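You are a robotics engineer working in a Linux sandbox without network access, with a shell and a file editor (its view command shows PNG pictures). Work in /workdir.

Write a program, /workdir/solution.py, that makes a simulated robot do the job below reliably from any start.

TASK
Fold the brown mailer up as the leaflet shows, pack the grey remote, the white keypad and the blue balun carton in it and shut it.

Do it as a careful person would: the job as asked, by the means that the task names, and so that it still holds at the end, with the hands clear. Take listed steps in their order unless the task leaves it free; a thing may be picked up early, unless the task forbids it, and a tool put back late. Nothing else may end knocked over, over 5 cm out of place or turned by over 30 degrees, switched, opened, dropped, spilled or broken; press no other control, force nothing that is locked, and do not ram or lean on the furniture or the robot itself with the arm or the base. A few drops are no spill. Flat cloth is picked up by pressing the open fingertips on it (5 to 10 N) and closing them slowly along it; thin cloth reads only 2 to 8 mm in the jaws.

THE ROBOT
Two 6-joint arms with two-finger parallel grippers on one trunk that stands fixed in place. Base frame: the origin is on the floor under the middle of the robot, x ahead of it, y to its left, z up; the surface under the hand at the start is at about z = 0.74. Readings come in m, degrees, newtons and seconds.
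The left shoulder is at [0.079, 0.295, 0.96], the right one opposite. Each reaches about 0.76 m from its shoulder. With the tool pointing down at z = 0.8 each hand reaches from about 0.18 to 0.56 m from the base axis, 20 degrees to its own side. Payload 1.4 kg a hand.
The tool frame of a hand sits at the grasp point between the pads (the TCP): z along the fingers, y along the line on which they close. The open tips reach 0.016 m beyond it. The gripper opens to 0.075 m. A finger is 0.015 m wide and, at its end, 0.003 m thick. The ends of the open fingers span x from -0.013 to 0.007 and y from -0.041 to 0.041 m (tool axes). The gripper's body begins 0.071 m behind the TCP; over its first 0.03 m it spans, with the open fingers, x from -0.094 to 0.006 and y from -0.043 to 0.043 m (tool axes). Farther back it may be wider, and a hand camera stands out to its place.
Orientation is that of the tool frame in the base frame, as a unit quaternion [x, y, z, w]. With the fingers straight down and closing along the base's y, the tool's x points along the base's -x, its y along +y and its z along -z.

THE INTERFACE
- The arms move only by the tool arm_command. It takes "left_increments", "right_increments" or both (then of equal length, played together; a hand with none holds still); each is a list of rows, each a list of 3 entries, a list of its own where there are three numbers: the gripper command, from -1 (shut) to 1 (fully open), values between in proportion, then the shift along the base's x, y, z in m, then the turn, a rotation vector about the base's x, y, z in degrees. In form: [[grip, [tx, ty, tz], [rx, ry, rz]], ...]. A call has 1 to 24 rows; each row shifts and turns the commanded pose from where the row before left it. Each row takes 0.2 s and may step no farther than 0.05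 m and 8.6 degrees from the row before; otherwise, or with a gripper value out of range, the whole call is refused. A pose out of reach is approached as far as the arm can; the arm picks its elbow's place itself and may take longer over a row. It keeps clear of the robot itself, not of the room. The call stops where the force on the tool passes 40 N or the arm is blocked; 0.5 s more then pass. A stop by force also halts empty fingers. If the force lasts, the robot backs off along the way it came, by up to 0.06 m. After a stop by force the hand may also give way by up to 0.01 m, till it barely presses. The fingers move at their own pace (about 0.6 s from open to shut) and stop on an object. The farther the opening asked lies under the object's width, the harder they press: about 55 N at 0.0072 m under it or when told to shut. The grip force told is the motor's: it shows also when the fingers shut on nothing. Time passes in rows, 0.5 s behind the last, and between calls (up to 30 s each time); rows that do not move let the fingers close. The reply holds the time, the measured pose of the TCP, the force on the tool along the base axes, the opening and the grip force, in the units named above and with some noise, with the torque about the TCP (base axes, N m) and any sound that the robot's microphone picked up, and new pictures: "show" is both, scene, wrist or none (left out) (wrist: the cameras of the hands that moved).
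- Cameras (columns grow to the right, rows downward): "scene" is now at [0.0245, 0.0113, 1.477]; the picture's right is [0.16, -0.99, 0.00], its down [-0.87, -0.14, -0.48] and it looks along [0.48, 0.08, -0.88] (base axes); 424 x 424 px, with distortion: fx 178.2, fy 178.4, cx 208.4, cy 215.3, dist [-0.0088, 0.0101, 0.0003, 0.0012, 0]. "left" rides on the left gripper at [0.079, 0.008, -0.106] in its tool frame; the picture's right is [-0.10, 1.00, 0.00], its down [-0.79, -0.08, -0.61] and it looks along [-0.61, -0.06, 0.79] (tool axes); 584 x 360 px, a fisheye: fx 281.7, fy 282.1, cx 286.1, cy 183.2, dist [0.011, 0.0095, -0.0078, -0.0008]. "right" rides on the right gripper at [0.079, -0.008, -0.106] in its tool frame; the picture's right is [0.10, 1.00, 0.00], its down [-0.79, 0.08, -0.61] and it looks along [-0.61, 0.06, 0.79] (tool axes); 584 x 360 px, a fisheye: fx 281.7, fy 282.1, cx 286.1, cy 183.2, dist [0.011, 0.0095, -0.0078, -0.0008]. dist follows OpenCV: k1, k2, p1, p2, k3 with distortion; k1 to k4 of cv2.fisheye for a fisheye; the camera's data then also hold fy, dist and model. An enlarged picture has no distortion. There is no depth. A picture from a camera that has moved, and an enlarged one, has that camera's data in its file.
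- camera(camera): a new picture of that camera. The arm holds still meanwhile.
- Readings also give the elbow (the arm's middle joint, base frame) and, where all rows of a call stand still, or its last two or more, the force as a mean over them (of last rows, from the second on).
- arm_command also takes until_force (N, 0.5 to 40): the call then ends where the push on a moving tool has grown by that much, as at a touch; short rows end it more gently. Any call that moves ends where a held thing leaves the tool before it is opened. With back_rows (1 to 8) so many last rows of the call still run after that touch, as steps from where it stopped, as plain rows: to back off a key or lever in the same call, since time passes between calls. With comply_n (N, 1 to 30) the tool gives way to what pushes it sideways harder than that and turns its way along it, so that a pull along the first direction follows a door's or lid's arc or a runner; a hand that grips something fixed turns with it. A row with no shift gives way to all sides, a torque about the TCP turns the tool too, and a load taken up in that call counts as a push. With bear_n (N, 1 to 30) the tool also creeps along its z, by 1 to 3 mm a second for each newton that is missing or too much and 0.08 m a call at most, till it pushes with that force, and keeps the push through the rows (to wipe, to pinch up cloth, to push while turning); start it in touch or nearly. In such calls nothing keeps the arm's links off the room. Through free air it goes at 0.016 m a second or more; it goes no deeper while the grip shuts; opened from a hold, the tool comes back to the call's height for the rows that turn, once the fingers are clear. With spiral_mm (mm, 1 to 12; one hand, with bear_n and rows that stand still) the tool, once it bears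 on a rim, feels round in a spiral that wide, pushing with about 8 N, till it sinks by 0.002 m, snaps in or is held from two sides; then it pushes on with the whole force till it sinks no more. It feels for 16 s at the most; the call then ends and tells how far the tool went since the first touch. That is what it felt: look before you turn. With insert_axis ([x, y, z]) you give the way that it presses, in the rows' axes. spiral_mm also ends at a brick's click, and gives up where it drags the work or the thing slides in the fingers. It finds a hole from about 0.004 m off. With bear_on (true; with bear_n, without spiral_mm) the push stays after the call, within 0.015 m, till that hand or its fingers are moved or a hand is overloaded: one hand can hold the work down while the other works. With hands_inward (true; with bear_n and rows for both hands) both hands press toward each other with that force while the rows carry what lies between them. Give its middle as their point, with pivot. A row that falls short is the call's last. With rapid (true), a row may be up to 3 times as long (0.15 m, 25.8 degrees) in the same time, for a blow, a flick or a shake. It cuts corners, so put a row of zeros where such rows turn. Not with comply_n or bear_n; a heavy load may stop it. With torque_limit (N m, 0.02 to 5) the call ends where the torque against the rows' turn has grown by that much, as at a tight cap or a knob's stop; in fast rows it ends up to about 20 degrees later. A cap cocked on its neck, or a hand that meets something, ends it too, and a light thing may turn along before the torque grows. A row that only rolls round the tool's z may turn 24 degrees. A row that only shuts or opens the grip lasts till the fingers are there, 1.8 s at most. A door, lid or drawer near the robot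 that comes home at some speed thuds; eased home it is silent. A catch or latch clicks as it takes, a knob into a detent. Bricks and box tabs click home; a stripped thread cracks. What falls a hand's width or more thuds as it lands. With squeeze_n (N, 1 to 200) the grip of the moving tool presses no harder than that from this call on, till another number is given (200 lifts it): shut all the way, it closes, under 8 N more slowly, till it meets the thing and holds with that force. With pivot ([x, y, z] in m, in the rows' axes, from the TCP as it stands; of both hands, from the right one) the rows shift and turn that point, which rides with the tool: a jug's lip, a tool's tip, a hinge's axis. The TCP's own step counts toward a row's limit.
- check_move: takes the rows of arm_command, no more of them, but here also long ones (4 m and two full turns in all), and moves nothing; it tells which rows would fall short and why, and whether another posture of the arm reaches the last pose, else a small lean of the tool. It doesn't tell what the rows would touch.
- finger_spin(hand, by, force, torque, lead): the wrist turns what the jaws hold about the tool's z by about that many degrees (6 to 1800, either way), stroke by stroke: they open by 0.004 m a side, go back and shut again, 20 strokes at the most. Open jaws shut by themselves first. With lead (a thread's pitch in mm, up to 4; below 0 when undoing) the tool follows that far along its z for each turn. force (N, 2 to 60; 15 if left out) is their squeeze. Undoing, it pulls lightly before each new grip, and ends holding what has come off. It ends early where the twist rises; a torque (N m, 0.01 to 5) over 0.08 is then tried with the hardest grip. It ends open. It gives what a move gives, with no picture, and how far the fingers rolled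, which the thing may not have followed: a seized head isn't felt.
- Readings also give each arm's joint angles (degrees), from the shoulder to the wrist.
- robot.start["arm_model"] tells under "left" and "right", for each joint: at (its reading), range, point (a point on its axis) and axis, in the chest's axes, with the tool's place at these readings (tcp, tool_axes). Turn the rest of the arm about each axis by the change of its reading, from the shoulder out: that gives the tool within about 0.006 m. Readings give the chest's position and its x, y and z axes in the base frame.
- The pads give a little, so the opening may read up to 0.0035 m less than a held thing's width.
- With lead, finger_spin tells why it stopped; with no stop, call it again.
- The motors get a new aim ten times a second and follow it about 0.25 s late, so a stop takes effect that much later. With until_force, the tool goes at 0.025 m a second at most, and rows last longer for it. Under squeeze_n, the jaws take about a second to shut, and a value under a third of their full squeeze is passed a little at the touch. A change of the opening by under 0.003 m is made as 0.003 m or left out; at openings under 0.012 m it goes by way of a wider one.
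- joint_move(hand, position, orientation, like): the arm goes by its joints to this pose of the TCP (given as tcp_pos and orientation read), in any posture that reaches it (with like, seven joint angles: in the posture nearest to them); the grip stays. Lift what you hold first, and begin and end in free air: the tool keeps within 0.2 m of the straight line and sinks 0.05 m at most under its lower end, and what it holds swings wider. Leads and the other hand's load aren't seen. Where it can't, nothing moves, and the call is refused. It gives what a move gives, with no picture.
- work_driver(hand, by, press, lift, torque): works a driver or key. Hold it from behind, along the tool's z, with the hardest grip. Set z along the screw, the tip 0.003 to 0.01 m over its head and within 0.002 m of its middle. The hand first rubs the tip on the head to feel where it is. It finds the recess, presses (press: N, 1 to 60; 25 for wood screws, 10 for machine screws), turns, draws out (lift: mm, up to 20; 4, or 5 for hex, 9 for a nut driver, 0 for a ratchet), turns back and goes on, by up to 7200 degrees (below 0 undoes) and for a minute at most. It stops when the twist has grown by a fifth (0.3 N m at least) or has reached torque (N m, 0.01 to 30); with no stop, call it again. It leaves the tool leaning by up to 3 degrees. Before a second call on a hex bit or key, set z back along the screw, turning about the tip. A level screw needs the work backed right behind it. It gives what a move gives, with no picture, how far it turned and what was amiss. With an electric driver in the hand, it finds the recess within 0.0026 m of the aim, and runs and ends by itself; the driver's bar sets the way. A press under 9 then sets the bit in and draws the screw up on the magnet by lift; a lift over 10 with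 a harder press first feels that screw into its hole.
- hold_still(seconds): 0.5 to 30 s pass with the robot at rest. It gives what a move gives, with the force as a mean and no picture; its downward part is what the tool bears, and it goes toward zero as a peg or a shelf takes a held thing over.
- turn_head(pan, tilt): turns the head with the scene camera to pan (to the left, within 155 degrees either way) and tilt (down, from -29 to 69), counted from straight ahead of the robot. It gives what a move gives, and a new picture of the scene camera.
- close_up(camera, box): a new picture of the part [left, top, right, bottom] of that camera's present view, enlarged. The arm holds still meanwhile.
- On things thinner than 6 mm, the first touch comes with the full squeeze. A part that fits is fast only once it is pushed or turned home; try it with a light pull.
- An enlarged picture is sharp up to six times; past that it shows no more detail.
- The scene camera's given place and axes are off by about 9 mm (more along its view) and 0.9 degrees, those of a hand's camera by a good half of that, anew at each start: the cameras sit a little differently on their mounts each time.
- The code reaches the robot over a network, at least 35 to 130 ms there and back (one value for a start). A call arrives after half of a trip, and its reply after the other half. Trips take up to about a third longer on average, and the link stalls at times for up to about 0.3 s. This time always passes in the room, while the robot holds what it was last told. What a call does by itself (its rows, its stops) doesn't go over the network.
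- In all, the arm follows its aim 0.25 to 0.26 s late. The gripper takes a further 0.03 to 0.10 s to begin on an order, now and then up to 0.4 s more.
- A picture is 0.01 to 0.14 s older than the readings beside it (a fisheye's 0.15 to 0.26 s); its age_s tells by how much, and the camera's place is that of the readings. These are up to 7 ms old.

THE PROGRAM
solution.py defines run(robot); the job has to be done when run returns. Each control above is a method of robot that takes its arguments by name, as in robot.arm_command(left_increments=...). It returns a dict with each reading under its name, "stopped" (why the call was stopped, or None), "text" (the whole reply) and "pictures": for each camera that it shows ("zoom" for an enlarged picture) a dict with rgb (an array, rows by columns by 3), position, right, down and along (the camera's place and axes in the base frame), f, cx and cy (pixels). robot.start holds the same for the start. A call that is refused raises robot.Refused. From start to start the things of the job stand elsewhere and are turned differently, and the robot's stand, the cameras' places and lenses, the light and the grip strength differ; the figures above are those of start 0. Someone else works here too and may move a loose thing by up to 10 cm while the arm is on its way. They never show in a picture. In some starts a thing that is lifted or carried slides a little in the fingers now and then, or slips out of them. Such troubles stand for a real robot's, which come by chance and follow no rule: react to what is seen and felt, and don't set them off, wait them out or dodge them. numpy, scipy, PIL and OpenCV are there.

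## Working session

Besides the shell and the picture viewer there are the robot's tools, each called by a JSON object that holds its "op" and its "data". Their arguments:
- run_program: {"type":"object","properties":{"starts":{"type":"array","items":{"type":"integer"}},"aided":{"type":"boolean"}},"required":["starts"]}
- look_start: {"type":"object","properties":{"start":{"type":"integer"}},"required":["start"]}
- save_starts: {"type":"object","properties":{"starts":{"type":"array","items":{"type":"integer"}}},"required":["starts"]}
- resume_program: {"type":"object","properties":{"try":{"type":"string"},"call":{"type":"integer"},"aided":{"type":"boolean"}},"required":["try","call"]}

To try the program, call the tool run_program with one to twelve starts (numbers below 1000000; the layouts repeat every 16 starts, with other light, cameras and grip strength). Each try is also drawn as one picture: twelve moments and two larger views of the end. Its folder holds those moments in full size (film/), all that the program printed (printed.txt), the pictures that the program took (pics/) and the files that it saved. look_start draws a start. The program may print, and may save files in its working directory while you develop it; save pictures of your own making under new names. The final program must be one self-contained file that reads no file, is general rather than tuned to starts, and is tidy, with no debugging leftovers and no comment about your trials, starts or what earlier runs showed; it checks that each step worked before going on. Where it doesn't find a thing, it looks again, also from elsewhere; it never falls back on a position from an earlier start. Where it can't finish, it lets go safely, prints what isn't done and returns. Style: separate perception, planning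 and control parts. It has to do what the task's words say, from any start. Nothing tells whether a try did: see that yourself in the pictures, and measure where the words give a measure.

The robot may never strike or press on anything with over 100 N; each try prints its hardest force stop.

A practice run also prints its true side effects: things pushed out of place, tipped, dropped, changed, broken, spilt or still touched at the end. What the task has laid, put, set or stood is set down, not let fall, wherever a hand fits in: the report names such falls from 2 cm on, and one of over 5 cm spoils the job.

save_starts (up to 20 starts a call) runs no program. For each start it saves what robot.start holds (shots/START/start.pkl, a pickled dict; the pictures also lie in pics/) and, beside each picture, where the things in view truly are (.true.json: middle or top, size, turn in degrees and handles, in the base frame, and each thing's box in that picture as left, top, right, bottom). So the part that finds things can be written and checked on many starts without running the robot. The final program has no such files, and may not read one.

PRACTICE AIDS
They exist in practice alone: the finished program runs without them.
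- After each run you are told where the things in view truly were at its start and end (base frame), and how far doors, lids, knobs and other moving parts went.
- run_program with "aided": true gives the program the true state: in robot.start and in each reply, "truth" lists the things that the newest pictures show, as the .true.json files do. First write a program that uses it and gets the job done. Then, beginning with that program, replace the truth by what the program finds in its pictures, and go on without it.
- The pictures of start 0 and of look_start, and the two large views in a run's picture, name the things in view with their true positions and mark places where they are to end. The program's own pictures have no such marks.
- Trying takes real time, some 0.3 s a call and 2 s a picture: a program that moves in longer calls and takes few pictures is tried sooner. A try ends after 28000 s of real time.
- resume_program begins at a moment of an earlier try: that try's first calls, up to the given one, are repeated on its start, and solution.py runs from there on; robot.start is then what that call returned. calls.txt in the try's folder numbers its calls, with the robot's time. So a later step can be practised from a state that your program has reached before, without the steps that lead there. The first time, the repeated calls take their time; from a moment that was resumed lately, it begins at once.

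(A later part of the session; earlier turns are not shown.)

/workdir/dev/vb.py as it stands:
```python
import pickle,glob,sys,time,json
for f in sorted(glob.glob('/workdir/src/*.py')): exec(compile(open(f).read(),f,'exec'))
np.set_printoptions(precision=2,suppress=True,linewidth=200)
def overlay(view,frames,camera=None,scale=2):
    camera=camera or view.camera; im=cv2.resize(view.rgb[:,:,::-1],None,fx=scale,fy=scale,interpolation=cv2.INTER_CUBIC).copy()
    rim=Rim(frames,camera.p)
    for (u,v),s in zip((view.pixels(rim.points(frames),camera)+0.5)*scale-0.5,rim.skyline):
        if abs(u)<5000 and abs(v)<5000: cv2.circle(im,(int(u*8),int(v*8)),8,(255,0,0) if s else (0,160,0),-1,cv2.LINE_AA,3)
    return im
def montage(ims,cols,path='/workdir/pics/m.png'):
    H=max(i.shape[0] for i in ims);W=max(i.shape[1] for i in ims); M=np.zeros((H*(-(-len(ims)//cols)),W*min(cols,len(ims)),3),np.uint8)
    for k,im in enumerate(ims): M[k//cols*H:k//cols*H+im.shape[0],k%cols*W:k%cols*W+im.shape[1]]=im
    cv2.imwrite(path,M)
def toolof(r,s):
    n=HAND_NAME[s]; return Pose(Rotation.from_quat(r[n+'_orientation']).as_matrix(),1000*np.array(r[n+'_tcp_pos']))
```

```bash
cd /workdir && cat src/c5_eyes.py src/c3_table.py; cat dev/s.py | head -50; cat dev/wrap.py
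```

```text
# ---------------------------------------------------------------------------
# Perception: what is known of the scene
# ---------------------------------------------------------------------------

class Setback(Exception):
    """A step did not go as planned."""


WHOLE_TABLE = np.array([(300, 540, TABLE_Z), (300, -640, TABLE_Z), (800, 0, TABLE_Z)])


class Eyes:
    """Takes the pictures and keeps what they last showed of the mailer, the items and the table."""

    def __init__(self, robot, arms):
        self.robot, self.arms = robot, arms
        self.mounts = {s: arms.read_tool(s).inverse() @ given_camera(robot.start['pictures'][HAND_NAME[s]]) for s in SIDES}
        self.head, self.correction = None, Pose()
        self.place, self.folds, self.set_folds = None, dict.fromkeys(FOLD_NAMES, 0.0), {}
        self.items, self.plan, self.free = {}, None, None

    def turn_head(self, pan=0, tilt=60):
        self.head = View(self.robot.turn_head(pan=pan, tilt=tilt)['pictures']['scene'])

    def _balls(self, side, margin):
        return arm_balls(side, self.arms.tool(side), self.arms.gap(side)) + (0, 0, 0, margin)

    def scene_view(self, points, margin):
        """An enlarged picture of the head's camera that takes in these points and a margin round them."""
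        camera, size = self.head.camera @ self.correction, self.head.light.shape[0]
        pixels = self.head.pixels(points, camera)
        half = np.ptp(pixels, axis=0).max() / 2 + margin * self.head.focus[0] / norm(points.mean(0) - camera.p)
        half = np.clip(half, size / 13, size / 2 - 1)
        middle = np.clip((pixels.min(0) + pixels.max(0)) / 2, half, size - 1 - half)
        picture = self.robot.close_up(camera='scene', box=[int(v) for v in (*(middle - half), *(middle + half))])['pictures']['zoom']
        return View(picture, given_camera(picture) @ self.correction, np.vstack([self._balls(s, 8) for s in SIDES]))

    def hand_view(self, side):
        self.arms.wait(1.0)
        picture = self.robot.camera(camera=HAND_NAME[side])['pictures'][HAND_NAME[side]]
        return View(picture, self.arms.tool(side) @ self.mounts[side], self._balls(side, -3)[:2 * len(FINGER_BALLS)])

    def find_blank(self):
        place = find_blank(self.scene_view(WHOLE_TABLE, 0))
        if place is None:
            raise Setback('the flat mailer is not to be seen')
        self.place = place
        self.look()

    def look(self, *outcomes, loose=None):
        """Fits the mailer to a new picture. Outcomes are folds that may have come about; loose ones have a range."""
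        guesses = [{**self.folds, **outcome, **self.set_folds} for outcome in outcomes or [{}]]
        corners = np.vstack([mailer_corners(self.place, folds) for folds in guesses])
        swaying = 'lid' if 'back' in self.set_folds else 'back'
        if self.folds['back'] > 8 and guesses[0]['lid'] < 45:
            loose = {swaying: (guesses[0][swaying] - 12, guesses[0][swaying] + 12), **(loose or {})}
        for far in (False, True):
            view = self.scene_view(corners, 150 if far else 40)
            place, folds, quality = Tracker(view).fit(self.place, guesses, loose or {}, far)
            if quality > 0.62:
                self.place, self.folds = flat_pose(*place.p[:2], place.yaw), {**folds, **self.set_folds}
                return view
        raise Setback('the mailer does not look as it should')

    def look_at_lid(self):
        """From above, a shut lid and one that has come up a little have much the same outline, so its edge is sought too."""
        edge = lid_angle(self.look({'lid': 90.0, 'tuck': 88.0}), self.place) or 0
        if edge > 87:
            self.folds['lid'] = 90.0
        else:
            self.look({'lid': 55.0, 'tuck': 58.0}, {'lid': 50.0, 'tuck': 85.0}, {'lid': 33.0, 'tuck': 75.0}, {'lid': np.clip(edge, 65, 80), 'tuck': 88.0})

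    def settle_folds(self, folds):
        """Notes folds that are locked from now on."""
        self.set_folds.update(folds)
        self.folds.update(folds)

    def calibrate(self, sightings):
        """Works out the errors of arms and cameras from the hands' views (side, read tool, view) of the flat blank."""
        for side in SIDES:
            self.mounts[side] = locate_mount([view for s, _, view in sightings if s == side], self.mounts[side])
        matched = []
        for side, tool, view in sightings:
            view.camera = self.arms.errors[side].true(tool) @ self.mounts[side]
            matched.append((side, tool, view, locate_camera(view, self.place)[1]))
        before, view = self.place, self.look()
        if norm(self.place.p - before.p) > 3 or abs(wrap(self.place.yaw - before.yaw)) > 1:
            raise Setback('the mailer was moved while the hands looked at it')
        errors, place, misfit = fit_arms(matched, self.mounts, self.place)
        if misfit > 1.0:
            raise Setback('the pictures of the hands do not agree')
        self.correction = self.correction @ view.camera.inverse() @ locate_camera(view, place)[0]
        self.place = place
        return errors

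    def _note_item(self, item, place):
        """Keeps an item's place, unless there is none or it lies within the folded mailer."""
        local = place and self.place.inverse()(place.p[None])
        if place is None or self.set_folds and (np.abs(local[0, :2]) < (HALF_WIDTH, HALF_DEPTH + 30)).all():
            return False
        on_blank = self.folds['front'] < 20 and on_card(local)
        self.items[item] = flat_pose(*place.p[:2], place.yaw, TABLE_Z + CARD * on_blank)
        return True

    def find_items(self, items):
        """Looks over the whole table for these items, and then closely at each. Gives the view of the table."""
        view = self.scene_view(WHOLE_TABLE, 0)
        for item in items:
            self.items.pop(item, None)
            for near, least in zip(rough_places(view, item), (0.62, 0.73, 0.73)):
                if self._note_item(item, find_item(self.scene_view(near[None], 150), item, near, least)):
                    break
        return view

    def survey(self):
        self.plan, self.free = free_table(self.find_items(ITEMS), self.items)

    def item_below(self, side, item):
        """Looks with a hand's camera for an item near where it was seen."""
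        return self._note_item(item, find_item(self.hand_view(side), item, self.items[item].p, 0.52))

    def item_in_sight(self, side, item):
        """Looks for an item all over the picture of a hand's camera."""
        view = self.hand_view(side)
        return any(self._note_item(item, find_item(view, item, near, least)) for near, least in zip(rough_places(view, item), (0.7, 0.75)))

    def look_inside(self):
        return contents(self.look(), self.place)

    def obstacles(self):
        points = [mailer_points(self.place, self.folds)]
        points += [place(footprint(item) + ITEM_HEIGHT * UP) for item, place in self.items.items()]
        return np.vstack(points + [fence_points(self.plan, self.free)])


# ---------------------------------------------------------------------------
# Perception: the table from above
# ---------------------------------------------------------------------------

def ramp(values, zero, one):
    return np.clip((values - zero) / (one - zero), 0, 1)


class Plan:
    """A picture laid out on a level plane, rows along x and columns along y. Its colours are relative to the bare top's."""

    def __init__(self, view, low, high, height, cell):
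        self.low, self.height, self.cell = np.array(low, float), height, cell
        self.xy = np.stack(np.meshgrid(*(np.arange(a, b, cell) for a, b in zip(low, high)), indexing='ij'), -1).astype(float)
        pixels = view.pixels(np.dstack([self.xy, np.full(self.xy.shape[:2], TABLE_Z + height)]))
        redness, yellowness, light, self.green = (sample(np.where(view.hidden, np.float32(np.nan), layer), pixels) for layer in (
            view.redness, view.yellowness, view.light, view.rgb[..., 1].astype(np.float32)))
        top = light > np.nanpercentile(light, 75) - 0.5
        top &= yellowness < np.percentile(yellowness[top], 35) + 0.07
        self.redness, self.yellowness, self.light = (layer - np.median(layer[top]) for layer in (redness, yellowness, light))

    def cells(self, points):
        return tuple(np.clip(np.round((points[..., k] - self.low[k]) / self.cell), 0, self.xy.shape[k] - 1).astype(int) for k in (0, 1))

    def leave_out(self, mask):
        for layer in (self.redness, self.yellowness, self.light):
            layer[mask] = np.nan

    def on_table(self):
        """Leaves out what lies beyond the edges of the table's top."""
        bare = ((self.yellowness > -0.055) | (self.green > 250)) & (self.light > -0.6)
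        bare = cv2.morphologyEx(bare.astype(np.uint8), cv2.MORPH_OPEN, self.disc(8))
        _, labels, sizes, _ = cv2.connectedComponentsWithStats(bare)
        large = 1 + np.flatnonzero(sizes[1:, cv2.CC_STAT_AREA] > 0.1 * bare.sum())
        if len(large):
            hull = cv2.convexHull(cv2.findNonZero(np.isin(labels, large).astype(np.uint8)))
            self.leave_out(cv2.fillConvexPoly(np.zeros_like(bare), hull, 1) == 0)
        return self

    def backdrop(self, layer):
        """A layer without the small things in it."""
        coarse = np.clip(100 * np.nan_to_num(layer) + 128.5, 0, 255).astype(np.uint8)
        return (cv2.medianBlur(coarse, 2 * int(60 / self.cell) + 1) - 128.0) / 100

    def disc(self, radius):
        return cv2.getStructuringElement(cv2.MORPH_ELLIPSE, (2 * int(radius / self.cell) + 1,) * 2)

    def stencil(self, outlines, margin):
        """Outlines about the origin, filled, as a square picture."""
        half = int((max(np.abs(outline[:, :2]).max() for outline in outlines) + margin) / self.cell) + 1
        picture = np.zeros((8 * half + 4,) * 2, np.uint8)
        for outline in outlines:
            corners = 4 * (outline[:, 1::-1] / self.cell + half) + 1.5
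            cv2.fillPoly(picture, [np.round(16 * corners).astype(np.int32)], 255, shift=4)
        return cv2.resize(picture, (2 * half + 1,) * 2, interpolation=cv2.INTER_AREA).astype(np.float32) / 255

    def best_fit(self, likeness, clutter, outlines_at, yaws, band):
        """The place where a shape holds most likeness and has least clutter round it, and that contrast, up to 1."""
        seen, fits = np.isfinite(self.light).astype(np.float32), []
        for yaw in yaws:
            inside = self.stencil(outlines_at(yaw), band)
            shares = [cv2.filter2D(np.nan_to_num(layer).astype(np.float32), -1, part, borderType=cv2.BORDER_CONSTANT)
                      / np.maximum(cv2.filter2D(seen, -1, part, borderType=cv2.BORDER_CONSTANT), 0.8 * part.sum())
                      for layer, part in ((likeness, inside), (clutter, cv2.dilate(inside, self.disc(band)) - inside))]
            contrast = shares[0] - shares[1]
            cell = np.unravel_index(contrast.argmax(), contrast.shape)
            fits.append((flat_pose(*self.xy[cell], yaw), float(contrast[cell])))
        return max(fits, key=lambda fit: fit[1])


def table_plan(view, height):
    return Plan(view, (170, -660), (860, 580), height, 4)


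def find_blank(view):
    """The flat blank, anywhere on the table, or None."""
    plan = table_plan(view, CARD)
    card = ramp(plan.redness + plan.yellowness, 0.08, 0.2) * (plan.light > -0.9)
    place, contrast = plan.best_fit(card, card, lambda yaw: blank_outlines(flat_pose(0, 0, yaw)), range(0, 360, 4), 20)
    return place if contrast > 0.45 else None


def item_likeness(plan, item):
    """How much each cell looks like a part of this item, and like anything but table or card. No item is tan."""
    foreign = ramp(np.minimum(plan.backdrop(plan.yellowness), 0) - plan.yellowness, 0.03, 0.09)
    weight, size = np.nan_to_num(foreign), (2 * int(22 / plan.cell) + 1,) * 2
    blue, bright = (cv2.blur(weight * mask, size) / (cv2.blur(weight, size) + 0.02)
                    for mask in (plan.redness < -0.2, plan.light - plan.backdrop(plan.light) > -0.15))
    shade = {'remote': ramp(blue, 0.35, 0.2) * ramp(bright, 0.5, 0.25),
             'keypad': ramp(blue, 0.15, 0.03) * ramp(bright, 0.3, 0.6),
             'balun carton': ramp(blue, 0.12, 0.3)}
    return foreign * shade[item], np.maximum(foreign, ramp(plan.yellowness, -0.07, -0.12))


def fit_item(view, plan, item, about, yaws):
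    eye = view.camera.p - (*about[:2], TABLE_Z)

    def silhouette(yaw):
        corners = item_corners(item) @ turn_z(yaw).T
        corners = np.vstack([eye + (corners - eye) * (eye[2] - plan.height) / (eye[2] - z) for z in (0, ITEM_HEIGHT)])
        return [corners[ConvexHull(corners[:, :2]).vertices]]
    return plan.best_fit(*item_likeness(plan, item), silhouette, yaws, 3 * plan.cell + 4)


def rough_places(view, item):
    """The points of the table that look most like an item, the best first."""
    plan = table_plan(view, ITEM_HEIGHT / 2).on_table()
    while True:
        point = fit_item(view, plan, item, view.camera.p, range(0, 180, 10))[0].p
        yield point
        plan.leave_out(np.linalg.norm(plan.xy - point[:2], axis=2) < 70)


def find_item(view, item, near, least):
    """An item that lies near a point and stands out by at least so much, or None. Its x runs along its length."""
    plan = Plan(view, near[:2] - 170, near[:2] + 170, ITEM_HEIGHT / 2, 2).on_table()
    place, _ = fit_item(view, plan, item, near, range(0, 180, 10))
    place, contrast = fit_item(view, plan, item, place.p, place.yaw + np.arange(-7, 8))
    return place if contrast > least else None


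def contents(view, place):
    """How many square millimetres of each item's colour show through the open top of the mailer."""
    x, y = np.meshgrid(np.arange(-88, 89, 2.0), np.arange(-54, 55, 2.0))
    pixels = view.pixels(place(np.dstack([x, y, np.full(x.shape, LID_HINGE[2])])))
    redness, yellowness, light = (sample(layer, pixels) for layer in (view.redness, view.yellowness, view.light))
    card = yellowness > np.percentile(yellowness, 60) - 0.1
    foreign = yellowness < np.median(yellowness[card]) - 0.2
    blue, bright = redness < np.median(redness[card]) - 0.5, light > np.percentile(light[card], 80) + 0.15
    colours = {'remote': ~blue & ~bright, 'keypad': ~blue & bright, 'balun carton': blue}
    return {item: 4 * (foreign & colour).sum() for item, colour in colours.items()}


def free_table(view, items):
    """The table's plan and the cells of its top that hold nothing but the mailer and the items (name: place)."""
    plan = table_plan(view, 0)
    free = ((plan.yellowness > -0.055) | (plan.green > 250) & (plan.yellowness > -0.09)) & (plan.light > -0.8)
    for item, place in items.items():
        local = np.abs(place.inverse()(np.dstack([plan.xy, np.full(free.shape, TABLE_Z)]))[..., :2])
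        free |= (local < np.array(ITEMS[item]) / 2 + 18).all(-1) & (plan.backdrop(plan.light) > -0.6)
    free = cv2.morphologyEx(cv2.medianBlur(free.astype(np.uint8), 3), cv2.MORPH_OPEN, plan.disc(12))
    _, labels, sizes, _ = cv2.connectedComponentsWithStats(free)
    return plan, labels == 1 + sizes[1:, cv2.CC_STAT_AREA].argmax()
import sys,glob,re
pat=sys.argv[1] if len(sys.argv)>1 else sorted(glob.glob('/workdir/runs/*'))[-1].split('/')[-1][:3]
for d in sorted(glob.glob('/workdir/runs/%s*'%pat),key=lambda d:int(d.split('start')[-1])):
    try: t=open(d+'/log.txt').read().splitlines()
    except OSError: continue
    out=[];blocks=[]
    for l in t:
        if l.startswith('-- '): blocks.append([l])
        elif blocks: blocks[-1].append(l)
    for b in blocks:
        acts=[l.split()[1] for l in b if l.startswith('> ')]; rep={a:acts.count(a) for a in acts if acts.count(a)>(2 if a=='press' else 1) and a not in('pinch_wall','shift_mailer')}
        sb=[l.split('SETBACK')[1][:60] if 'SETBACK' in l else l[15:90] for l in b if 'SETBACK' in l or (l.startswith('PRINT') and not any('SETBACK' in m for m in b))]
        qs=[float(x) for l in b for x in re.findall(r' q(\d\.\d+)',l)]; es=[max(abs(float(x)),abs(float(y))) for l in b if 'look' in l for x,y in re.findall(r'err (-?\d+),(-?\d+)',l)]
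        ro=[int(y)-int(x) for l in b if 'roll_side' in l for x,y in re.findall(r'#(\d+)-(\d+)',l)]
        fs=[l[7:60] for l in b if 'STOP' in l and 'held thing' not in l]; miss=[l.split()[1] for l in b if l.startswith('  item') and 'None' in l]
        s=' '.join(['%s*%d'%kv for kv in rep.items()]+['!'+x.strip() for x in sb+fs]+(['q%.2f'%min(qs)] if qs and min(qs)<0.7 else [])+(['e%d'%max(es)] if es and max(es)>4 else [])+['roll%d'%x for x in ro if x>30]+(['miss%d'%len(miss)] if miss else []))
        if s: out.append('[%s: %s]'%(b[0][3:].replace(' out of the way',' stow').replace('the ',''),s))
    print(d.split('/')[-1],' '.join(out),'=>',t[-1][:100] if not t[-1].startswith('>') else t[-2][:100]) if t else 0
import traceback as _tb, base64 as _b64, zlib as _zl, time as _time
def _short(n): return n if isinstance(n,str) else {'front ear':'fear','back ear':'bear'}.get(n[0],n[0])+'RL'[n[1]<0]
_TN={'remote':'grey remote','keypad':'white keypad','balun carton':'blue balun carton'}
def _fmt(a):
    if isinstance(a,Pose): return '(%.0f,%.0f,%.0f)'%(a.p[0],a.p[1],a.yaw)
    if isinstance(a,float): return '%.0f'%a
    return '' if isinstance(a,(dict,list)) else str(a)
def _moved(c,name):
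    f=getattr(c,name)
    def g(self,*a,**k):
        n0=R_.n
        try: out=f(self,*a,**k)
        except Setback as e: dbg('>',name,*map(_fmt,a),'#%d-%d'%(n0,R_.n),'SETBACK',str(e)[:110]); raise
        if R_.n>n0: dbg('>',name,*map(_fmt,a),'#%d-%d t%.0f'%(n0,R_.n,R_.t),_fmt(out) if isinstance(out,(bool,np.bool_)) else '')
        return out
    setattr(c,name,g)
for _n in [n for n in vars(Hands) if n[0]!='_' and n not in ('poses','room','go','rest','release','stand_aside','carry')]: _moved(Hands,_n)
_fit=Tracker.fit; _LOOKS=[]
def _fit2(self,place,guesses,ranges,far=False):
    P,f,q=_fit(self,place,guesses,ranges,far); t=R_.truth.get('brown mailer'); s=''
    names=[k for k in FOLD_NAMES if k in ranges or any(abs(g[k]-f[k])>6 for g in guesses) or (_short(k) in R_.fresh and abs(R_.ang[_short(k)]-f[k])>7)]
    if t:
        T=R_.box()
        if 'gauge' in _G and _G['gauge'] is not None: e=(_G['gauge']@T).inverse()@P; s='err %.0f,%.0f,%.1f'%(e.p[0],e.p[1],e.yaw)+(' tilt%d'%t['tilt'] if t['tilt']>1 else '')
    dbg('  look #%d'%R_.n,'FAR' if far else '',_fmt(P),'q%.2f'%q,s,' '.join('%s=%.0f'%(_short(k),f[k])+('/%.0f%s'%(R_.ang[_short(k)],'' if _short(k) in R_.fresh else '?') if _short(k) in R_.ang else '') for k in names))
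    v=self.view; _LOOKS.append(dict(n=R_.n,png=cv2.imencode('.png',v.rgb)[1],cam=(v.camera.R,v.camera.p),f=v.focus,c=v.centre,hidden=np.packbits(v.hidden),place=(place.R,place.p),guesses=guesses,ranges=ranges,far=far,out=(P.R,P.p,f,q),
        truth=t and _G.get('gauge') and ((_G['gauge']@T).R,(_G['gauge']@T).p),ang=dict(R_.ang),fresh=set(R_.fresh)))
    return P,f,q
Tracker.fit=_fit2; _G={}
_cal=Eyes.calibrate
def _cal2(self,s):
    out=_cal(self,s)
    if R_.truth: _G['gauge']=self.place@R_.box().inverse(); dbg('gauge',self.place.p-R_.box().p,_G['gauge'].yaw)
    return out
Eyes.calibrate=_cal2
_note=Eyes._note_item
def _note2(self,item,place):
    t=R_.truth.get(_TN[item]); s=''
    if t and place and _G.get('gauge'): T=_G['gauge']@flat_pose(1000*t['centre'][0],1000*t['centre'][1],t['yaw']+90); e=T.inverse()@place; s='err %.0f,%.0f,%.0f'%(e.p[0],e.p[1],wrap(e.yaw,180))
    if t and _G.get('gauge') is None: s=''
    old=self.__dict__.setdefault('_said',{}).get(item)
    if not place or not old or norm(old.p-place.p)>3: dbg('  item #%d'%R_.n,item,_fmt(place),s)
    self._said[item]=place
    return _note(self,item,place)
Eyes._note_item=_note2
_li=Eyes.look_inside
def _li2(self):
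    o=_li(self); dbg('  inside',[int(v) for v in o.values()]); return o
Eyes.look_inside=_li2
class _P(_pickle.Pickler):
    def persistent_id(s,o): return 'robot' if o is R_ else None
    def reducer_override(s,o):
        return (_make,(type(o).__name__,),o.__dict__) if type(o).__name__ in _CLS else NotImplemented
_CLS=('Pose','Arms','Eyes','Hands','Job','View','Plan','ArmErrors')
def _dump(o):
    if o is R_: return ('@robot',)
    if type(o).__name__ in _CLS:
        if id(o) in _seen: return ('@ref',id(o))
        _seen.add(id(o)); d=dict(o.__dict__)
        if isinstance(o,View): d={k:(np.zeros(v.shape[:2],bool) if k=='light' else v) for k,v in d.items() if k in('camera','focus','centre','fisheye','distortion','light')}
        if isinstance(o,Plan): d={k:(np.zeros(v.shape,bool) if k=='light' else v) for k,v in d.items() if k in('low','cell','xy','height','light')}
        if isinstance(o,Arms): d['reading']={k:v for k,v in d['reading'].items() if k not in('pictures','truth','text','arm_model')}
        return ('@obj',type(o).__name__,id(o),_dump(d))
    if isinstance(o,dict): return {k:_dump(v) for k,v in o.items()}
    if isinstance(o,(list,tuple)): return type(o)(_dump(v) for v in o)
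    return o
def _load(o,memo):
    if isinstance(o,tuple) and o and isinstance(o[0],str) and o[0][:1]=='@':
        if o[0]=='@robot': return R_
        if o[0]=='@ref': return memo[o[1]]
        x=memo[o[2]]=object.__new__(globals()[o[1]]); x.__dict__.update(_load(o[3],memo)); return x
    if isinstance(o,dict): return {k:_load(v,memo) for k,v in o.items()}
    if isinstance(o,(list,tuple)): return type(o)(_load(v,memo) for v in o)
    return o
def _save(job,k):
    global _seen; _seen=set()
    open('state_%d.b64'%R_.n,'wb').write(_b64.b64encode(_zl.compress(_pickle.dumps(_dump((k,job,_G,R_.n,R_.truth,R_.ang))))))
_insist=Job.insist
def _insist2(self,what,done,*a,**k):
    if not done(): _save(self,_G['k']); dbg('--',what,'#%d'%R_.n)
    return _insist(self,what,done,*a,**k)
Job.insist=_insist2
_print=print
def print(*a): dbg('PRINT',*a)
def run(robot):
    global R_,r,A
    R_=r=Rec(robot,STATE is None); k=0; t0=_time.process_time()
    try:
        if STATE:
            k,job,g,R_.n,tr,an=_load(_pickle.loads(_zl.decompress(_b64.b64decode(STATE))),{}); _G.update(g); R_.truth={**tr,**R_.truth}; R_.ang={**an,**R_.ang}
        else: job=Job(R_)
        A=job.arms
        if 'body' in globals(): return body(job)
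        for i,(name,step) in list(enumerate(job.steps()))[k:UPTO]:
            _G['k']=i; step()
        _save(job,UPTO); dbg('DONE #%d t%.0f cpu%.0f'%(R_.n,R_.t,_time.process_time()-t0)); _print('DONE')
    except Unfinished as e: dbg('UNFINISHED',e); _print('UNFINISHED',e); job.hands.withdraw()
    except Exception: dbg(_tb.format_exc()[-900:]); _print('CRASH')
    finally: R_.save(); _pickle.dump(_LOOKS,open('looks.pkl','wb'))
```

```bash
cd /workdir && cut -c1-230 runs/095_start79/log.txt | tail -60
```

```text
> look_round #8-46 t72 
  look #47  (398,-134,-63) q0.84  
gauge [-0.6 -8.2  0. ] -1.1
-- the items found #47
  look #50  (391,-147,-64) q0.94 err 0,0,-0.0 
  item #52 remote (378,178,40) err -3,3,0
  item #53 keypad (370,-422,160) err 1,0,-4
  item #54 balun carton (568,-310,136) err -2,-3,-1
-- the balun carton out of the way #54
> take 1 balun carton (0, -15, 15, -30, 30) #54-66 t94 
> put_down (566,-420,-120) #66-71 t102 
  look #75  (391,-147,-64) q0.94 err 0,0,-0.0 
  item #79 balun carton (568,-420,59) err -2,3,-2
-- the remote out of the way #79
> take -1 remote (0, -15, 15, -30, 30) #79-94 t127 
> put_down (326,312,15) #94-99 t134 
  look #103  (391,-148,-64) q0.94 err 0,0,-0.0 
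  item #105 remote (328,312,17) err -5,1,2
-- the blank in the middle #107
> slide  #107-125 t167 
  look #127  (417,-49,-67) q0.95 err 1,-0,-0.3 
> slide  #127-144 t192 
  look #146  (443,17,-65) q0.94 err 1,-0,-0.9 
-- the front folded #146
> press -1 back panel #146-154 t205 
  look #155  (443,17,-65) q0.94 err 2,1,-1.0 
> peel 4 13 #155-166 t227 True
> reach_under_front #166-175 t249 
> press -1 floor, clear of the front #175-183 t260 
  look #184  (443,18,-64) q0.80 err 1,-0,-0.8 front=5/22 back=20/18
> fold_front 0 #184-187 t277 
  look #189  (449,18,-61) q0.91 err 1,0,-0.8 front=66/77 back=19/18
-- the back folded #191
> press 1 floor, clear of the lid #191-197 t299 
  look #198  (449,21,-61) q0.92 err 0,0,-0.8 front=66/76 back=19/18
> raise_back #198-207 t324 
  look #209  (452,20,-62) q0.90 err 1,0,-0.9 front=66/76 back=46/45
-- the back folded #209
> press 1 side flap #209-218 t342 
  look #219  (451,20,-62) q0.87 err 1,1,-0.2 front=66/76 back=47/45
> fold_back #219-228 t371 
  look #230  (449,18,-61) q0.97 err 2,2,-0.7 front=66/66 back=85/85 lid=0/10
-- the right back ear folded #232
> pinch_wall -1 #232-236 SETBACK the jaws did not shut on the front wall alone
PRINT Setback, the right back ear folded: the jaws did not shut on the front wall alone
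> withdraw #236-239 t392 
  look #240  (434,12,-57) q0.73 err 1,-4,0.2 back=68/74? lid=0/8 bearR=-1/-1?
> pinch_wall -1 #240-244 SETBACK the jaws did not shut on the front wall alone
PRINT Setback, the right back ear folded: the jaws did not shut on the front wall alone
> withdraw #244-247 t407 
  look #248  (423,10,-52) q0.93 err 1,1,-0.8 back=71/72 lid=0/8 bearR=0/-1?
> pinch_wall -1 #248-252 SETBACK the jaws did not shut on the front wall alone
PRINT Setback, the right back ear folded: the jaws did not shut on the front wall alone
> withdraw #252-255 t422 
  look #256  (412,7,-47) q0.96 err 1,-0,-0.4 back=72/73 lid=0/8 bearR=-0/-1?
> pinch_wall -1 #256-262 SETBACK the jaws did not shut on the front wall alone
PRINT Setback, the right back ear folded: the jaws did not shut on the front wall alone
> withdraw #262-265 t439 
  look #266  (400,2,-42) q0.94 err 1,0,-0.2 back=72/72 lid=0/7 bearR=-0/-1?
UNFINISHED the right back ear folded
```

```bash
cd /workdir && cat src/d3_fold_poses.py; grep -h -A3 "fold_back" runs/095_start7[37]/log.txt runs/094_start*/log.txt | cut -c1-140 | grep -v "^--"
```

```text
# ---------------------------------------------------------------------------
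# Planning: the hands' poses at the mailer. They are given for the right hand; the left one's are their mirror images.
# A force (N) is what the finger is to press with: the soft arm is aimed that much beyond the card.
# ---------------------------------------------------------------------------

def leaned(R, to_front, to_right):
    return turn((0, to_right, 0)) @ turn((to_front, 0, 0)) @ R


def blended(first, second, share):
    return turn(np.clip(share, 0, 1) * turn_vector(second @ first.T)) @ first


HOLDS = {'back panel': ((15, 92), 60, leaned(pointing(150, 0), 0, 25), 26),
         'floor, clear of the front': ((45, 18), 60, leaned(pointing(110, 0), 0, 15), 28),
         'floor, clear of the lid': ((30, -8), 110, leaned(pointing(180, 0), 10, 8), 24),
         'side flap': ((178, -8), 90, leaned(pointing(90, 0), 25, 18), 24)}
ROLL_PATH = [(150, 100, 45, 69, 20), (105, 110, 45, 69, 20), (75, 104, 45, 69, 20), (53, 84, 45, 65, 20), (50, 66, 26, 55, 25),
             (54, 46, 12, 46, 30), (62, 26, -4, 41, 35), (70, 21, -12, 39, 38), (76, 21, -10, 32, 40), (81, 21, -7, 25, 40),
             (86, 21, -4, 17, 40), (89, 21, 0, 12, 40)]


class Poses:
    def __init__(self, side, place, folds):
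        self.side, self.place, self.folds = side, place, folds
        self.mirror = vec(side, 1, 1)
        self.lid = panel_frames(place, folds)['lid']

    def tip(self, jaw):
        return vec(0, jaw * self.side, TIP)

    def where(self, tool, jaw=0.0, frame=None):
        """The place of a fingertip, in the terms of at()."""
        return self.mirror * (frame or self.place).inverse()(tool(self.tip(jaw)))

    def at(self, point, R, jaw=0.0, force=None, frame=None):
        """The pose that puts the tip of the finger that stands at jaw on the tool's y on a point."""
        frame, R = frame or self.place, self.mirror[:, None] * R * (1, self.side, 1)
        tool = frame @ Pose(R, self.mirror * point - R @ self.tip(jaw))
        return tool if force is None else leaning(self.side, tool, frame.R @ (self.mirror * force), self.tip(jaw))

    def peel(self, point, tilt, force=None):
        """One of the open fingers against the front edge of the blank."""
        return self.at(point, leaned(pointing(90, tilt, -90), 0, 8), OPEN / 2, force)

    def front(self, angle, radius=47, force=0, rise=0, x=72):
        """Opening and pose with one finger under the front wall and the other over it."""
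        gap = np.interp(angle, (60, 148), (55, 35))
        R = blended(pointing(105, 50, -90), leaned(pointing(90, 0, -90), np.interp(angle, (70, 148), (20, 0)), 20), (angle - 10) / 60)
        push = spoke(-angle)
        point = vec(x, -HALF_DEPTH, 1.5 + rise) + radius * spoke(90 - angle) - 2 * push
        return gap, self.at(point, R, gap / 2, force * push)

    def under_floor(self, angle, force=0):
        """The same finger as it lifts front and floor about the back crease."""
        point = vec(62, HALF_DEPTH, 0) + 145 * spoke(90 - angle)
        return self.at(point, pointing(105, 50, -90), 27.5, force * spoke(-angle))

    def under_lid(self, angle, force=0, x=68, lower=0):
        """The open fingers round the lid's edge while the back wall rises."""
        push, z = spoke(angle), pointing(180 - np.interp(angle, (16, 60, 100), (12, -5, -12)), 60)[:, 2]
        y = unit(push - z * (push @ z))
        below = max(2, z @ push / z[0] * (87 - x)) + lower
        point = vec(x, HALF_DEPTH, 0) + 122 * spoke(angle - 90) - below * push
        return self.at(point, np.column_stack([np.cross(y, z), y, z]), -30, force * push)

    def behind_lid(self, angle, force=0, x=72, off=0):
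        """The shut fingers behind the lid while the back wall is bent on past upright."""
        azimuth, tilt, behind = (np.interp(angle, (55, 75, 100, 145), values)
                                 for values in ((199, 203, 205, 200), (58, 55, 50, 45), (9, 6, 5, 5)))
        point = vec(x, HALF_DEPTH, 0) + 118 * spoke(angle - 90) - (behind + off) * spoke(angle)
        return self.at(point, pointing(azimuth, tilt, 90), force=force * spoke(angle))

    def behind_wing(self, angle, force=0, x=122, off=6):
        """The shut fingers behind the flat wing, to set the back wall upright."""
        point = vec(x, HALF_DEPTH, 0) + 135 * spoke(angle - 90) - off * spoke(angle)
        return self.at(point, pointing(170, 45), force=force * spoke(angle))

    def front_wall(self, angle=89, rise=0, x=35):
        """The fingers astride the front wall."""
        R = leaned(pointing(180, 38), 90 - angle, 0)
        return self.at(vec(x, -HALF_DEPTH, 1.5 + rise) + 36 * spoke(90 - angle) + TIP * R[:, 2], R)

    def tipped(self, angle):
        """The mailer's place when this hand rolls it onto its own side's edge, so that the other side lifts."""
        edge = Pose(None, (self.side * HALF_WIDTH, 0, 0))
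        return self.place @ edge @ Pose(turn((0, self.side * angle, 0))) @ edge.inverse()

    def ear(self, wall, angle, force=0, radius=36, off=6):
        """The shut fingers behind the ear of the front or back wall."""
        end, upright, height = (1, 86, 20) if wall == 'back' else (-1, 88, 28)
        up, inward, right = vec(0, end * cos(upright), sin(upright)), vec(0, -end * sin(upright), cos(upright)), vec(1, 0, 0)
        push = inward * cos(angle) - right * sin(angle)
        point = vec(94.8, end * HALF_DEPTH, 1.5) + height * up + radius * (right * cos(angle) + inward * sin(angle)) - off * push
        if wall == 'back':
            R = pointing(np.interp(angle, (0, 60, 100, 148), (190, 160, 132, 120)), np.interp(angle, (0, 148), (50, 40)), 90)
        else:
            R = leaned(pointing(15, 0), np.interp(angle, (0, 90, 148), (20, 5, -8)), 20)
        return self.at(point, R, force=force * push)

    def flap(self, x, z, to_right=50, force=None):
        """The shut fingers at the side flap."""
        return self.at(vec(x, -12, z), leaned(pointing(90, 0), 20, to_right), force=force)

    def outer_wall(self, angle, force=3):
        push = vec(-sin(angle), 0, cos(angle))
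        return self.flap(HALF_WIDTH + 52 * cos(angle) + 4 * sin(angle), 1.5 + 52 * sin(angle) - 3 * cos(angle), force=force * push)

    def roll(self, x, z, to_right, gap, to_front, force=None):
        """Opening and pose with the inner finger on the side flap, to roll it over the ears."""
        point = vec(x, np.interp(to_front, (20, 40, 50), (-12, 20, 32)), z)
        return gap, self.at(point, leaned(pointing(90, 0), to_front, to_right), gap / 2, force)

    def packing(self, z, x=0, y=6):
        """The hand with an item lengthwise over the mailer; it leans away from the upright lid."""
        R = leaned(pointing(180, 0), 14, 0)
        return self.at(vec(x, y, z) + TIP * R[:, 2], R)

    def lid_edge(self, x, along, inward, gap, slant, out=0, force=None):
        """Opening and pose with the fingers in the lid's plane, astride it; along and inward count from its hinge."""
        z, across = vec(-sin(slant), -cos(slant), 0), vec(cos(slant), -sin(slant), 0)
        point = vec(x, 123.4 + along, 1.5 + inward) - out * z
        return gap, self.at(point, np.column_stack([across, np.cross(z, across), z]), gap / 2, force, self.lid)

    def tuck(self, angle, force):
        push = spoke(angle)
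        _, along, inward = 48 * spoke(angle - 90) - 2 * push
        return self.lid_edge(25, LID_LENGTH + along, inward, 56, 50, force=force * push)

    def wing(self, angle, force=0, radius=35, off=5):
        """The shut fingers behind the lid's wing."""
        lid, push = self.place.inverse() @ self.lid, vec(-sin(angle), 0, cos(angle))
        point = vec(87.1, 178.4, 1.5) + radius * vec(cos(angle), 0, sin(angle)) - off * push
        R = pointing(np.interp(angle, (0, 60, 100, 170), (185, 168, 150, 128)), np.interp(angle, (0, 100, 170), (55, 64, 70)), 90)
        return self.at(lid(point), R, force=force * lid.R @ push)

    def lid_corner(self, angle, down=0, forward=0, gap=18, rise=0, behind=0, to_front=None):
        """Opening and pose with the fingers astride the corner of lid and tuck, as the lid comes down."""
        to_front = np.interp(angle, (0, 55, 68, 90), (-12, 12, 12, -6)) if to_front is None else to_front
        from_corner = 17 * sin(90 - to_front + angle - 68) / sin(68)
        point = LID_HINGE + (5, behind + 1.5, rise + 2) + (110.5 - from_corner) * spoke(angle) + 1.5 * spoke(angle - 90)
        R = leaned(pointing(180, 35), to_front, 0)
        return gap, self.at(point, R, np.sign(R[1, 1]) * gap / 2, vec(0, -forward, -down))

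    def on_lid(self, angle, force=0, down=0, along=62, off=3):
        """The shut fingers on the outside of the lid."""
        point = LID_HINGE + along * spoke(angle) + off * spoke(angle - 90)
        R = leaned(pointing(180, 30), np.interp(angle, (30, 90), (-5, 5)), 0)
        return self.at(point, R, force=force * spoke(angle + 90) - down * UP)

    def on_tuck(self, lid, tuck, force=0, off=3):
        """The shut fingers on the outside of the tuck."""
        point = LID_HINGE + LID_LENGTH * spoke(lid) + 40 * spoke(lid + tuck) + off * spoke(lid + tuck - 90)
        return self.at(point, pointing(140, 55, 90), force=force * spoke(lid + tuck + 90))


def back_in_reach(place):
    """Whether the arms can fold the back wall where the mailer lies."""
    (x, y), _, R, _ = HOLDS['side flap']
    margins = [joint_margin(-1, Poses(-1, place, {}).behind_lid(43, x=x)) for x in (72, 190)]
    return min(*margins, joint_margin(1, Poses(1, place, {}).at(vec(x, y, 0), R))) > 10 and norm(place.p - BACK_PLACE.p) < 45
> fold_back #251-257 t429 
  look #259  (448,16,-63) q0.94 err 0,0,0.7 front=62/59 back=85/85 lid=0/14
> pinch_wall -1 #261-267 SETBACK the jaws did not shut on the front wall alone
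> fold_back #297-306 t477 
  look #308  (450,19,-61) q0.95 err -1,2,0.7 front=61/59 back=85/85 lid=0/16
> pinch_wall -1 #310-316 SETBACK the jaws did not shut on the front wall alone
> fold_back #393-403 t604 
  look #405  (449,4,-74) q0.86 err -1,-1,-0.5 front=74/74 back=43/37 lid=-8/-0
  look #406  (449,5,-74) q0.87 err -1,-1,-0.5 lid=-9/-0
> fold_back #406-413 t630 
  look #415  (449,5,-74) q0.86 err -1,-1,-0.5 front=74/74 back=45/37 lid=-10/-0
  look #416  (449,5,-74) q0.87 err -1,-1,-0.5 back=46/37 lid=-11/-0
> fold_back #416-423 t656 
  look #425  (450,5,-74) q0.86 err -1,-1,-0.5 front=74/74 back=46/37 lid=-12/-0
  look #426  (450,4,-74) q0.87 err -1,-1,-0.5 back=45/37 lid=-11/-0
> fold_back #426-433 t682 
  look #435  (450,5,-74) q0.86 err -1,-0,-0.5 front=74/74 back=46/37 lid=-12/-0
UNFINISHED back
> withdraw #435-437 t690 
> fold_back #205-213 t342 
  look #215  (452,16,-66) q0.98 err -1,-0,0.9 front=72/72 back=81/81 lid=4/2 wingL=8/6
> pinch_wall -1 #217-222 t357 
> fold_back #374-380 SETBACK stopped in row 6 (left hand): the force on the tool passed its limit at 40 N (the readings are from after the 
PRINT Setback, back: stopped in row 6 (left hand): the force on the tool passed its limit at 40 N (the readings are from after the stop); th
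  STOP 381 stopped in row 3 (left hand): the force on the tool passed its limit at 40 N (the readings
  NOTE 381 left hand out of reach, approached as far as the arm can : row 3 (row 3: the arm can't take that pose from this posture; short by
> fold_back #394-400 SETBACK stopped in row 6 (left hand): the force on the tool passed its limit at 40 N (the readings are from after the 
PRINT Setback, back: stopped in row 6 (left hand): the force on the tool passed its limit at 40 N (the readings are from after the stop); th
  STOP 401 stopped in row 2 (left hand): the force on the tool passed its limit at 40 N (the readings
  STOP 402 stopped in row 4 (left hand): the force on the tool passed its limit at 40 N (the readings
> fold_back #413-421 t611 
  look #423  (433,11,-62) q0.97 err 0,-1,-0.0 front=73/73 back=80/81 lid=9/5 wingL=6/6
> pinch_wall -1 #425-430 t626 
> fold_back #396-405 t657 
  look #407  (454,16,-60) q0.98 err -1,-2,0.0 front=82/81 back=80/81 lid=5/3 bearL=0/-1?
> pinch_wall -1 #409-416 t675 
> fold_back #295-303 t488 
  look #305  (447,15,-68) q0.98 err -1,-0,-0.1 front=74/74 back=79/80 lid=3/1 wingL=7/5?
> pinch_wall -1 #307-315 t506 
> fold_back #324-333 t509 
  look #335  (447,18,-63) q0.98 err -1,-0,-0.0 front=76/76 back=79/80 lid=4/1 bearL=-0/-1? wingL=7/6
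> pinch_wall -1 #337-344 t526 
```

```bash
cd /workdir && cat dev/lk.py dev/tr.py; cat src/b_model.py | head -60
```

```text
exec(open('/workdir/dev/vb.py').read())
def short(n): return n if isinstance(n,str) else {'front ear':'fear','back ear':'bear'}.get(n[0],n[0])+'RL'[n[1]<0]
def rundir(n): return sorted(glob.glob('/workdir/runs/%s*'%n))[0]
def looks(n): return pickle.load(open(rundir(n)+'/looks.pkl','rb'))
def recs(n): return pickle.load(open(rundir(n)+'/rec.pkl','rb'))
def viewof(L):
    rgb=cv2.imdecode(L['png'],1); R,p=L['cam']
    v=View(dict(rgb=rgb,f=L['f'][0],fy=L['f'][1],cx=L['c'][0],cy=L['c'][1]),Pose(R,p))
    v.hidden=np.unpackbits(L['hidden'])[:rgb.shape[0]*rgb.shape[1]].reshape(rgb.shape[:2])>0; v.card_redness[v.hidden]=np.nan
    return v
def state(n,k):
    import base64,zlib
    src=open('/workdir/dev/wrap.py').read(); g=globals(); g['R_']=None; exec(src[src.index('def _load'):src.index('def _save')],g)
    return _load(pickle.loads(zlib.decompress(base64.b64decode(open(rundir(n)+'/state_%d.b64'%k).read()))),{})
if __name__=='__main__' and len(sys.argv)>2 and sys.argv[0].endswith('lk.py'):
    ims=[]
    for a in sys.argv[1:]:
        if '_' in a: run_=a; continue
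        L=[L for L in looks(run_) if L['n']==int(a.rstrip('r'))][0]; v=viewof(L); R,p,f,q=L['out']
        ims.append(v.rgb[:,:,::-1].copy() if a[-1]=='r' else overlay(v,panel_frames(Pose(R,p),f),scale=1))
    montage(ims,3)
exec(open('/workdir/dev/lk.py').read().split("if __name__")[0])
np.set_printoptions(precision=0,suppress=True,linewidth=200)
def trace(run_,side,a,b,frame='floor',jaw=1,keys=()):
    ks=sorted(int(f.split('_')[-1][:-4]) for f in glob.glob(rundir(run_)+'/state_*.b64')); k,job,G,*_=state(run_,max([k for k in ks if k<=a and k>0] or [ks[-1]]))
    L=[L for L in looks(run_) if L['n']<=a]; P,f=(Pose(*L[-1]['out'][:2]),L[-1]['out'][2]) if L else (job.eyes.place,job.eyes.folds)
    for c in recs(run_):
        if a<=c['n']<=b and 'left_tcp_pos' in c['r']:
            rd=c['r']; n=HAND_NAME[side]; T=job.arms.errors[side].true(toolof(rd,side)); g=1000*rd[n+'_finger_gap']; po=Poses(side,P,f)
            t=c['box']; bx='' if not t else 'box %.0f %.0f %.0f'%(1000*t['centre'][0],1000*t['centre'][1],t['yaw'])+(' tilt%d'%t['tilt'] if t['tilt']>1 else '')
            print(c['n'],c['name'][:4],po.where(T,jaw*g/2,panel_frames(P,f)[frame]),'gap%.0f'%g,'F',P.R.T@rd[n+'_ft_force']*(side,1,1),' '.join('%s%s%.0f'%(k,'=' if k in c['fresh'] else '?',c['ang'].get(k,np.nan)) for k in keys),bx,(rd['stopped'] or '')[11:45],rd.get('heard',''))
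if __name__=='__main__' and sys.argv[0].endswith('tr.py'):
    a=sys.argv; trace(a[1],int(a[2]),int(a[3]),int(a[4]),a[5],int(a[6]),a[7:])


# ---------------------------------------------------------------------------
# The mailer. Its frame lies on the table under the middle of its floor: x to the right, y toward the lid.
# Every panel is given where it lies in the flat blank; a fold is 0 when flat and 90 when the mailer is shut.
# ---------------------------------------------------------------------------

CARD = 3.0
HALF_WIDTH, HALF_DEPTH = 98.3, 56.5
LID_HINGE, LID_LENGTH = vec(0, 56.5, 68.4), 109.4


def spoke(angle):
    """A direction in the mailer's y-z plane: up at 0, toward the front at 90."""
    return vec(0, -sin(angle), cos(angle))


def arc(x, y, radius, angles):
    return [(x + radius * cos(a), y + radius * sin(a)) for a in angles]


def mirrored(points):
    return [(-x, y) for x, y in reversed(points)]


def make_panels():
    """name: (parent, point on the crease, axis of the fold, anticlockwise outline)."""
    middle = {
        'floor': (None, 0, [(98.3, -56.5), (98.3, 56.5)]),
        'front': ('floor', -56.5, arc(0, -123, 11, (80, 50, 25, 0)) + [(94.8, -123), (94.8, -56.5)]),
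        'back': ('floor', 56.5, [(94.8, 56.5), (94.8, 123.4)]),
        'lid': ('back', 123.4, [(87.1, 123.4), (87.1, 232.8)]),
        'tuck': ('lid', 232.8, [(82.3, 232.8)] + arc(62.3, 273.8, 20, (0, 22, 45, 68, 90)))}
    right = {
        'front ear': ('front', 94.8, [(94.8, -121), (121, -120), (146.5, -107), (146.5, -63), (143, -59.5), (94.8, -59.5)]),
        'back ear': ('back', 94.8, [(94.8, 59.5), (143, 59.5), (146.5, 63), (146.5, 107), (121, 120), (94.8, 121)]),
        'wing': ('lid', 87.1, [(87.1, 126.5), (100, 128.5), (113, 135.5), (128, 151), (144.5, 174), (144.5, 208), (87.1, 227)]),
        'outer': ('floor', 98.3, [(98.3, -57.5), (165.3, -57.5), (165.3, 57.5), (98.3, 57.5)]),
        'top': ('outer', 165.3, [(165.3, -53.6), (172.2, -53.6), (172.2, 53.6), (165.3, 53.6)]),
        'inner': ('top', 172.2, [(172.2, -53.6), (237, -50.7), (237, 50.7), (172.2, 53.6)])}
    panels = {name: (parent, vec(0, y, CARD / 2), vec(np.sign(y), 0, 0), np.array(half + mirrored(half)))
              for name, (parent, y, half) in middle.items()}
    for side in SIDES:
        for name, (parent, x, outline) in right.items():
            panels[name, side] = ((parent, side) if parent in right else parent, vec(side * x, 0, CARD / 2), vec(0, -side, 0),
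                                  np.array(outline if side > 0 else mirrored(outline)))
    return panels


PANELS = make_panels()


def panel_frames(place, folds):
    """Where each panel is when the floor lies at place and the creases are folded so far."""
    frames = {}
    for name, (parent, crease, axis, _) in PANELS.items():
        if parent is None:
            frames[name] = place
        else:
            R = turn(axis * folds.get(name, 0.0))
```

```bash
cd /workdir && python3 dev/tr.py 095_start79 -1 219 240 floor 0 front back lid 2>&1 | cut -c1-170; python3 dev/lk.py 095_start79_ 230 230r 240 240r 2>&1 | tail -3 || true; ls runs/095_start79
```

```text
220 arm_ [193. 156.  65.] gap0 F [-1. -6.  1.] front?76 back?45 lid?1 box 447 30 -61  
221 hold [190. 157.  68.] gap0 F [ 1. -9.  2.] front?76 back?45 lid?1 box 447 30 -61  
222 arm_ [189. 155.  66.] gap0 F [ 1.  9. -3.] front?76 back?45 lid?1 box 447 30 -61  
223 hold [189. 156.  66.] gap0 F [-0.  8. -3.] front?76 back?45 lid?1 box 447 30 -61  
224 arm_ [190. 156.  67.] gap0 F [-0.  9. -2.] front?76 back?45 lid?1 box 447 30 -61  
225 arm_ [ 71. 155.  68.] gap0 F [ 3. -8.  3.] front?76 back=49 lid=1 box 447 30 -61  
226 arm_ [ 71. -50.  60.] gap0 F [ 7.  4. 13.] front?76 back?49 lid=24 box 444 28 -59  
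227 hold [ 71. -52.  56.] gap0 F [3. 2. 8.] front?76 back?49 lid=22 box 444 28 -59  
228 arm_ [188.  94. 111.] gap0 F [-0.  5. -2.] front?76 back?49 lid?22 box 444 28 -59  
229 arm_ [341.   9. 175.] gap0 F [-1.  3.  0.] front=66 back=85 lid=10 box 444 28 -59  
231 arm_ [344.   9. 176.] gap0 F [-1.  4.  0.] front=66 back=84 lid=10 box 444 26 -60  
232 arm_ [344.   9. 176.] gap0 F [ 0.  3. -0.] front?66 back?84 lid=10 box 444 26 -60  
233 arm_ [ 28. -71.  90.] gap36 F [ 4. -1.  2.] front=66 back=84 lid=10 box 444 26 -60  
234 hold [ 23. -70.  93.] gap36 F [ 4. -1.  2.] front=66 back=84 lid=10 box 444 26 -60  
235 arm_ [ 23. -70.  24.] gap36 F [-0.  0.  4.] front=49 back=80 lid=9 box 438 23 -60 tilt27  
236 arm_ [ 22. -70.  23.] gap0 F [4. 1. 3.] front=51 back=75 lid=8 box 444 26 -60  
237 arm_ [ 21. -67.  25.] gap36 F [-1.  0.  3.] front=48 back=74 lid=8 box 437 24 -57 tilt7  
238 arm_ [ 18. -69. 101.] gap36 F [ 1.  1. -3.] front=60 back=74 lid=8 box 434 24 -56  
239 arm_ [340.  15. 174.] gap36 F [ 1. -4. -1.] front=60 back?74 lid=8 box 434 24 -56  
    def rundir(n): return sorted(glob.glob('/workdir/runs/%s*'%n))[0]
                          ~~~~~~~~~~~~~~~~~~~~~~~~~~~~~~~~~~~~~~~~^^^
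IndexError: list index out of range
calls.txt
film
film.png
log.txt
looks.pkl
pics
printed.txt
rec.pkl
solution.py
state_0.b64
state_107.b64
state_146.b64
state_191.b64
state_209.b64
state_232.b64
state_47.b64
state_54.b64
state_79.b64
```

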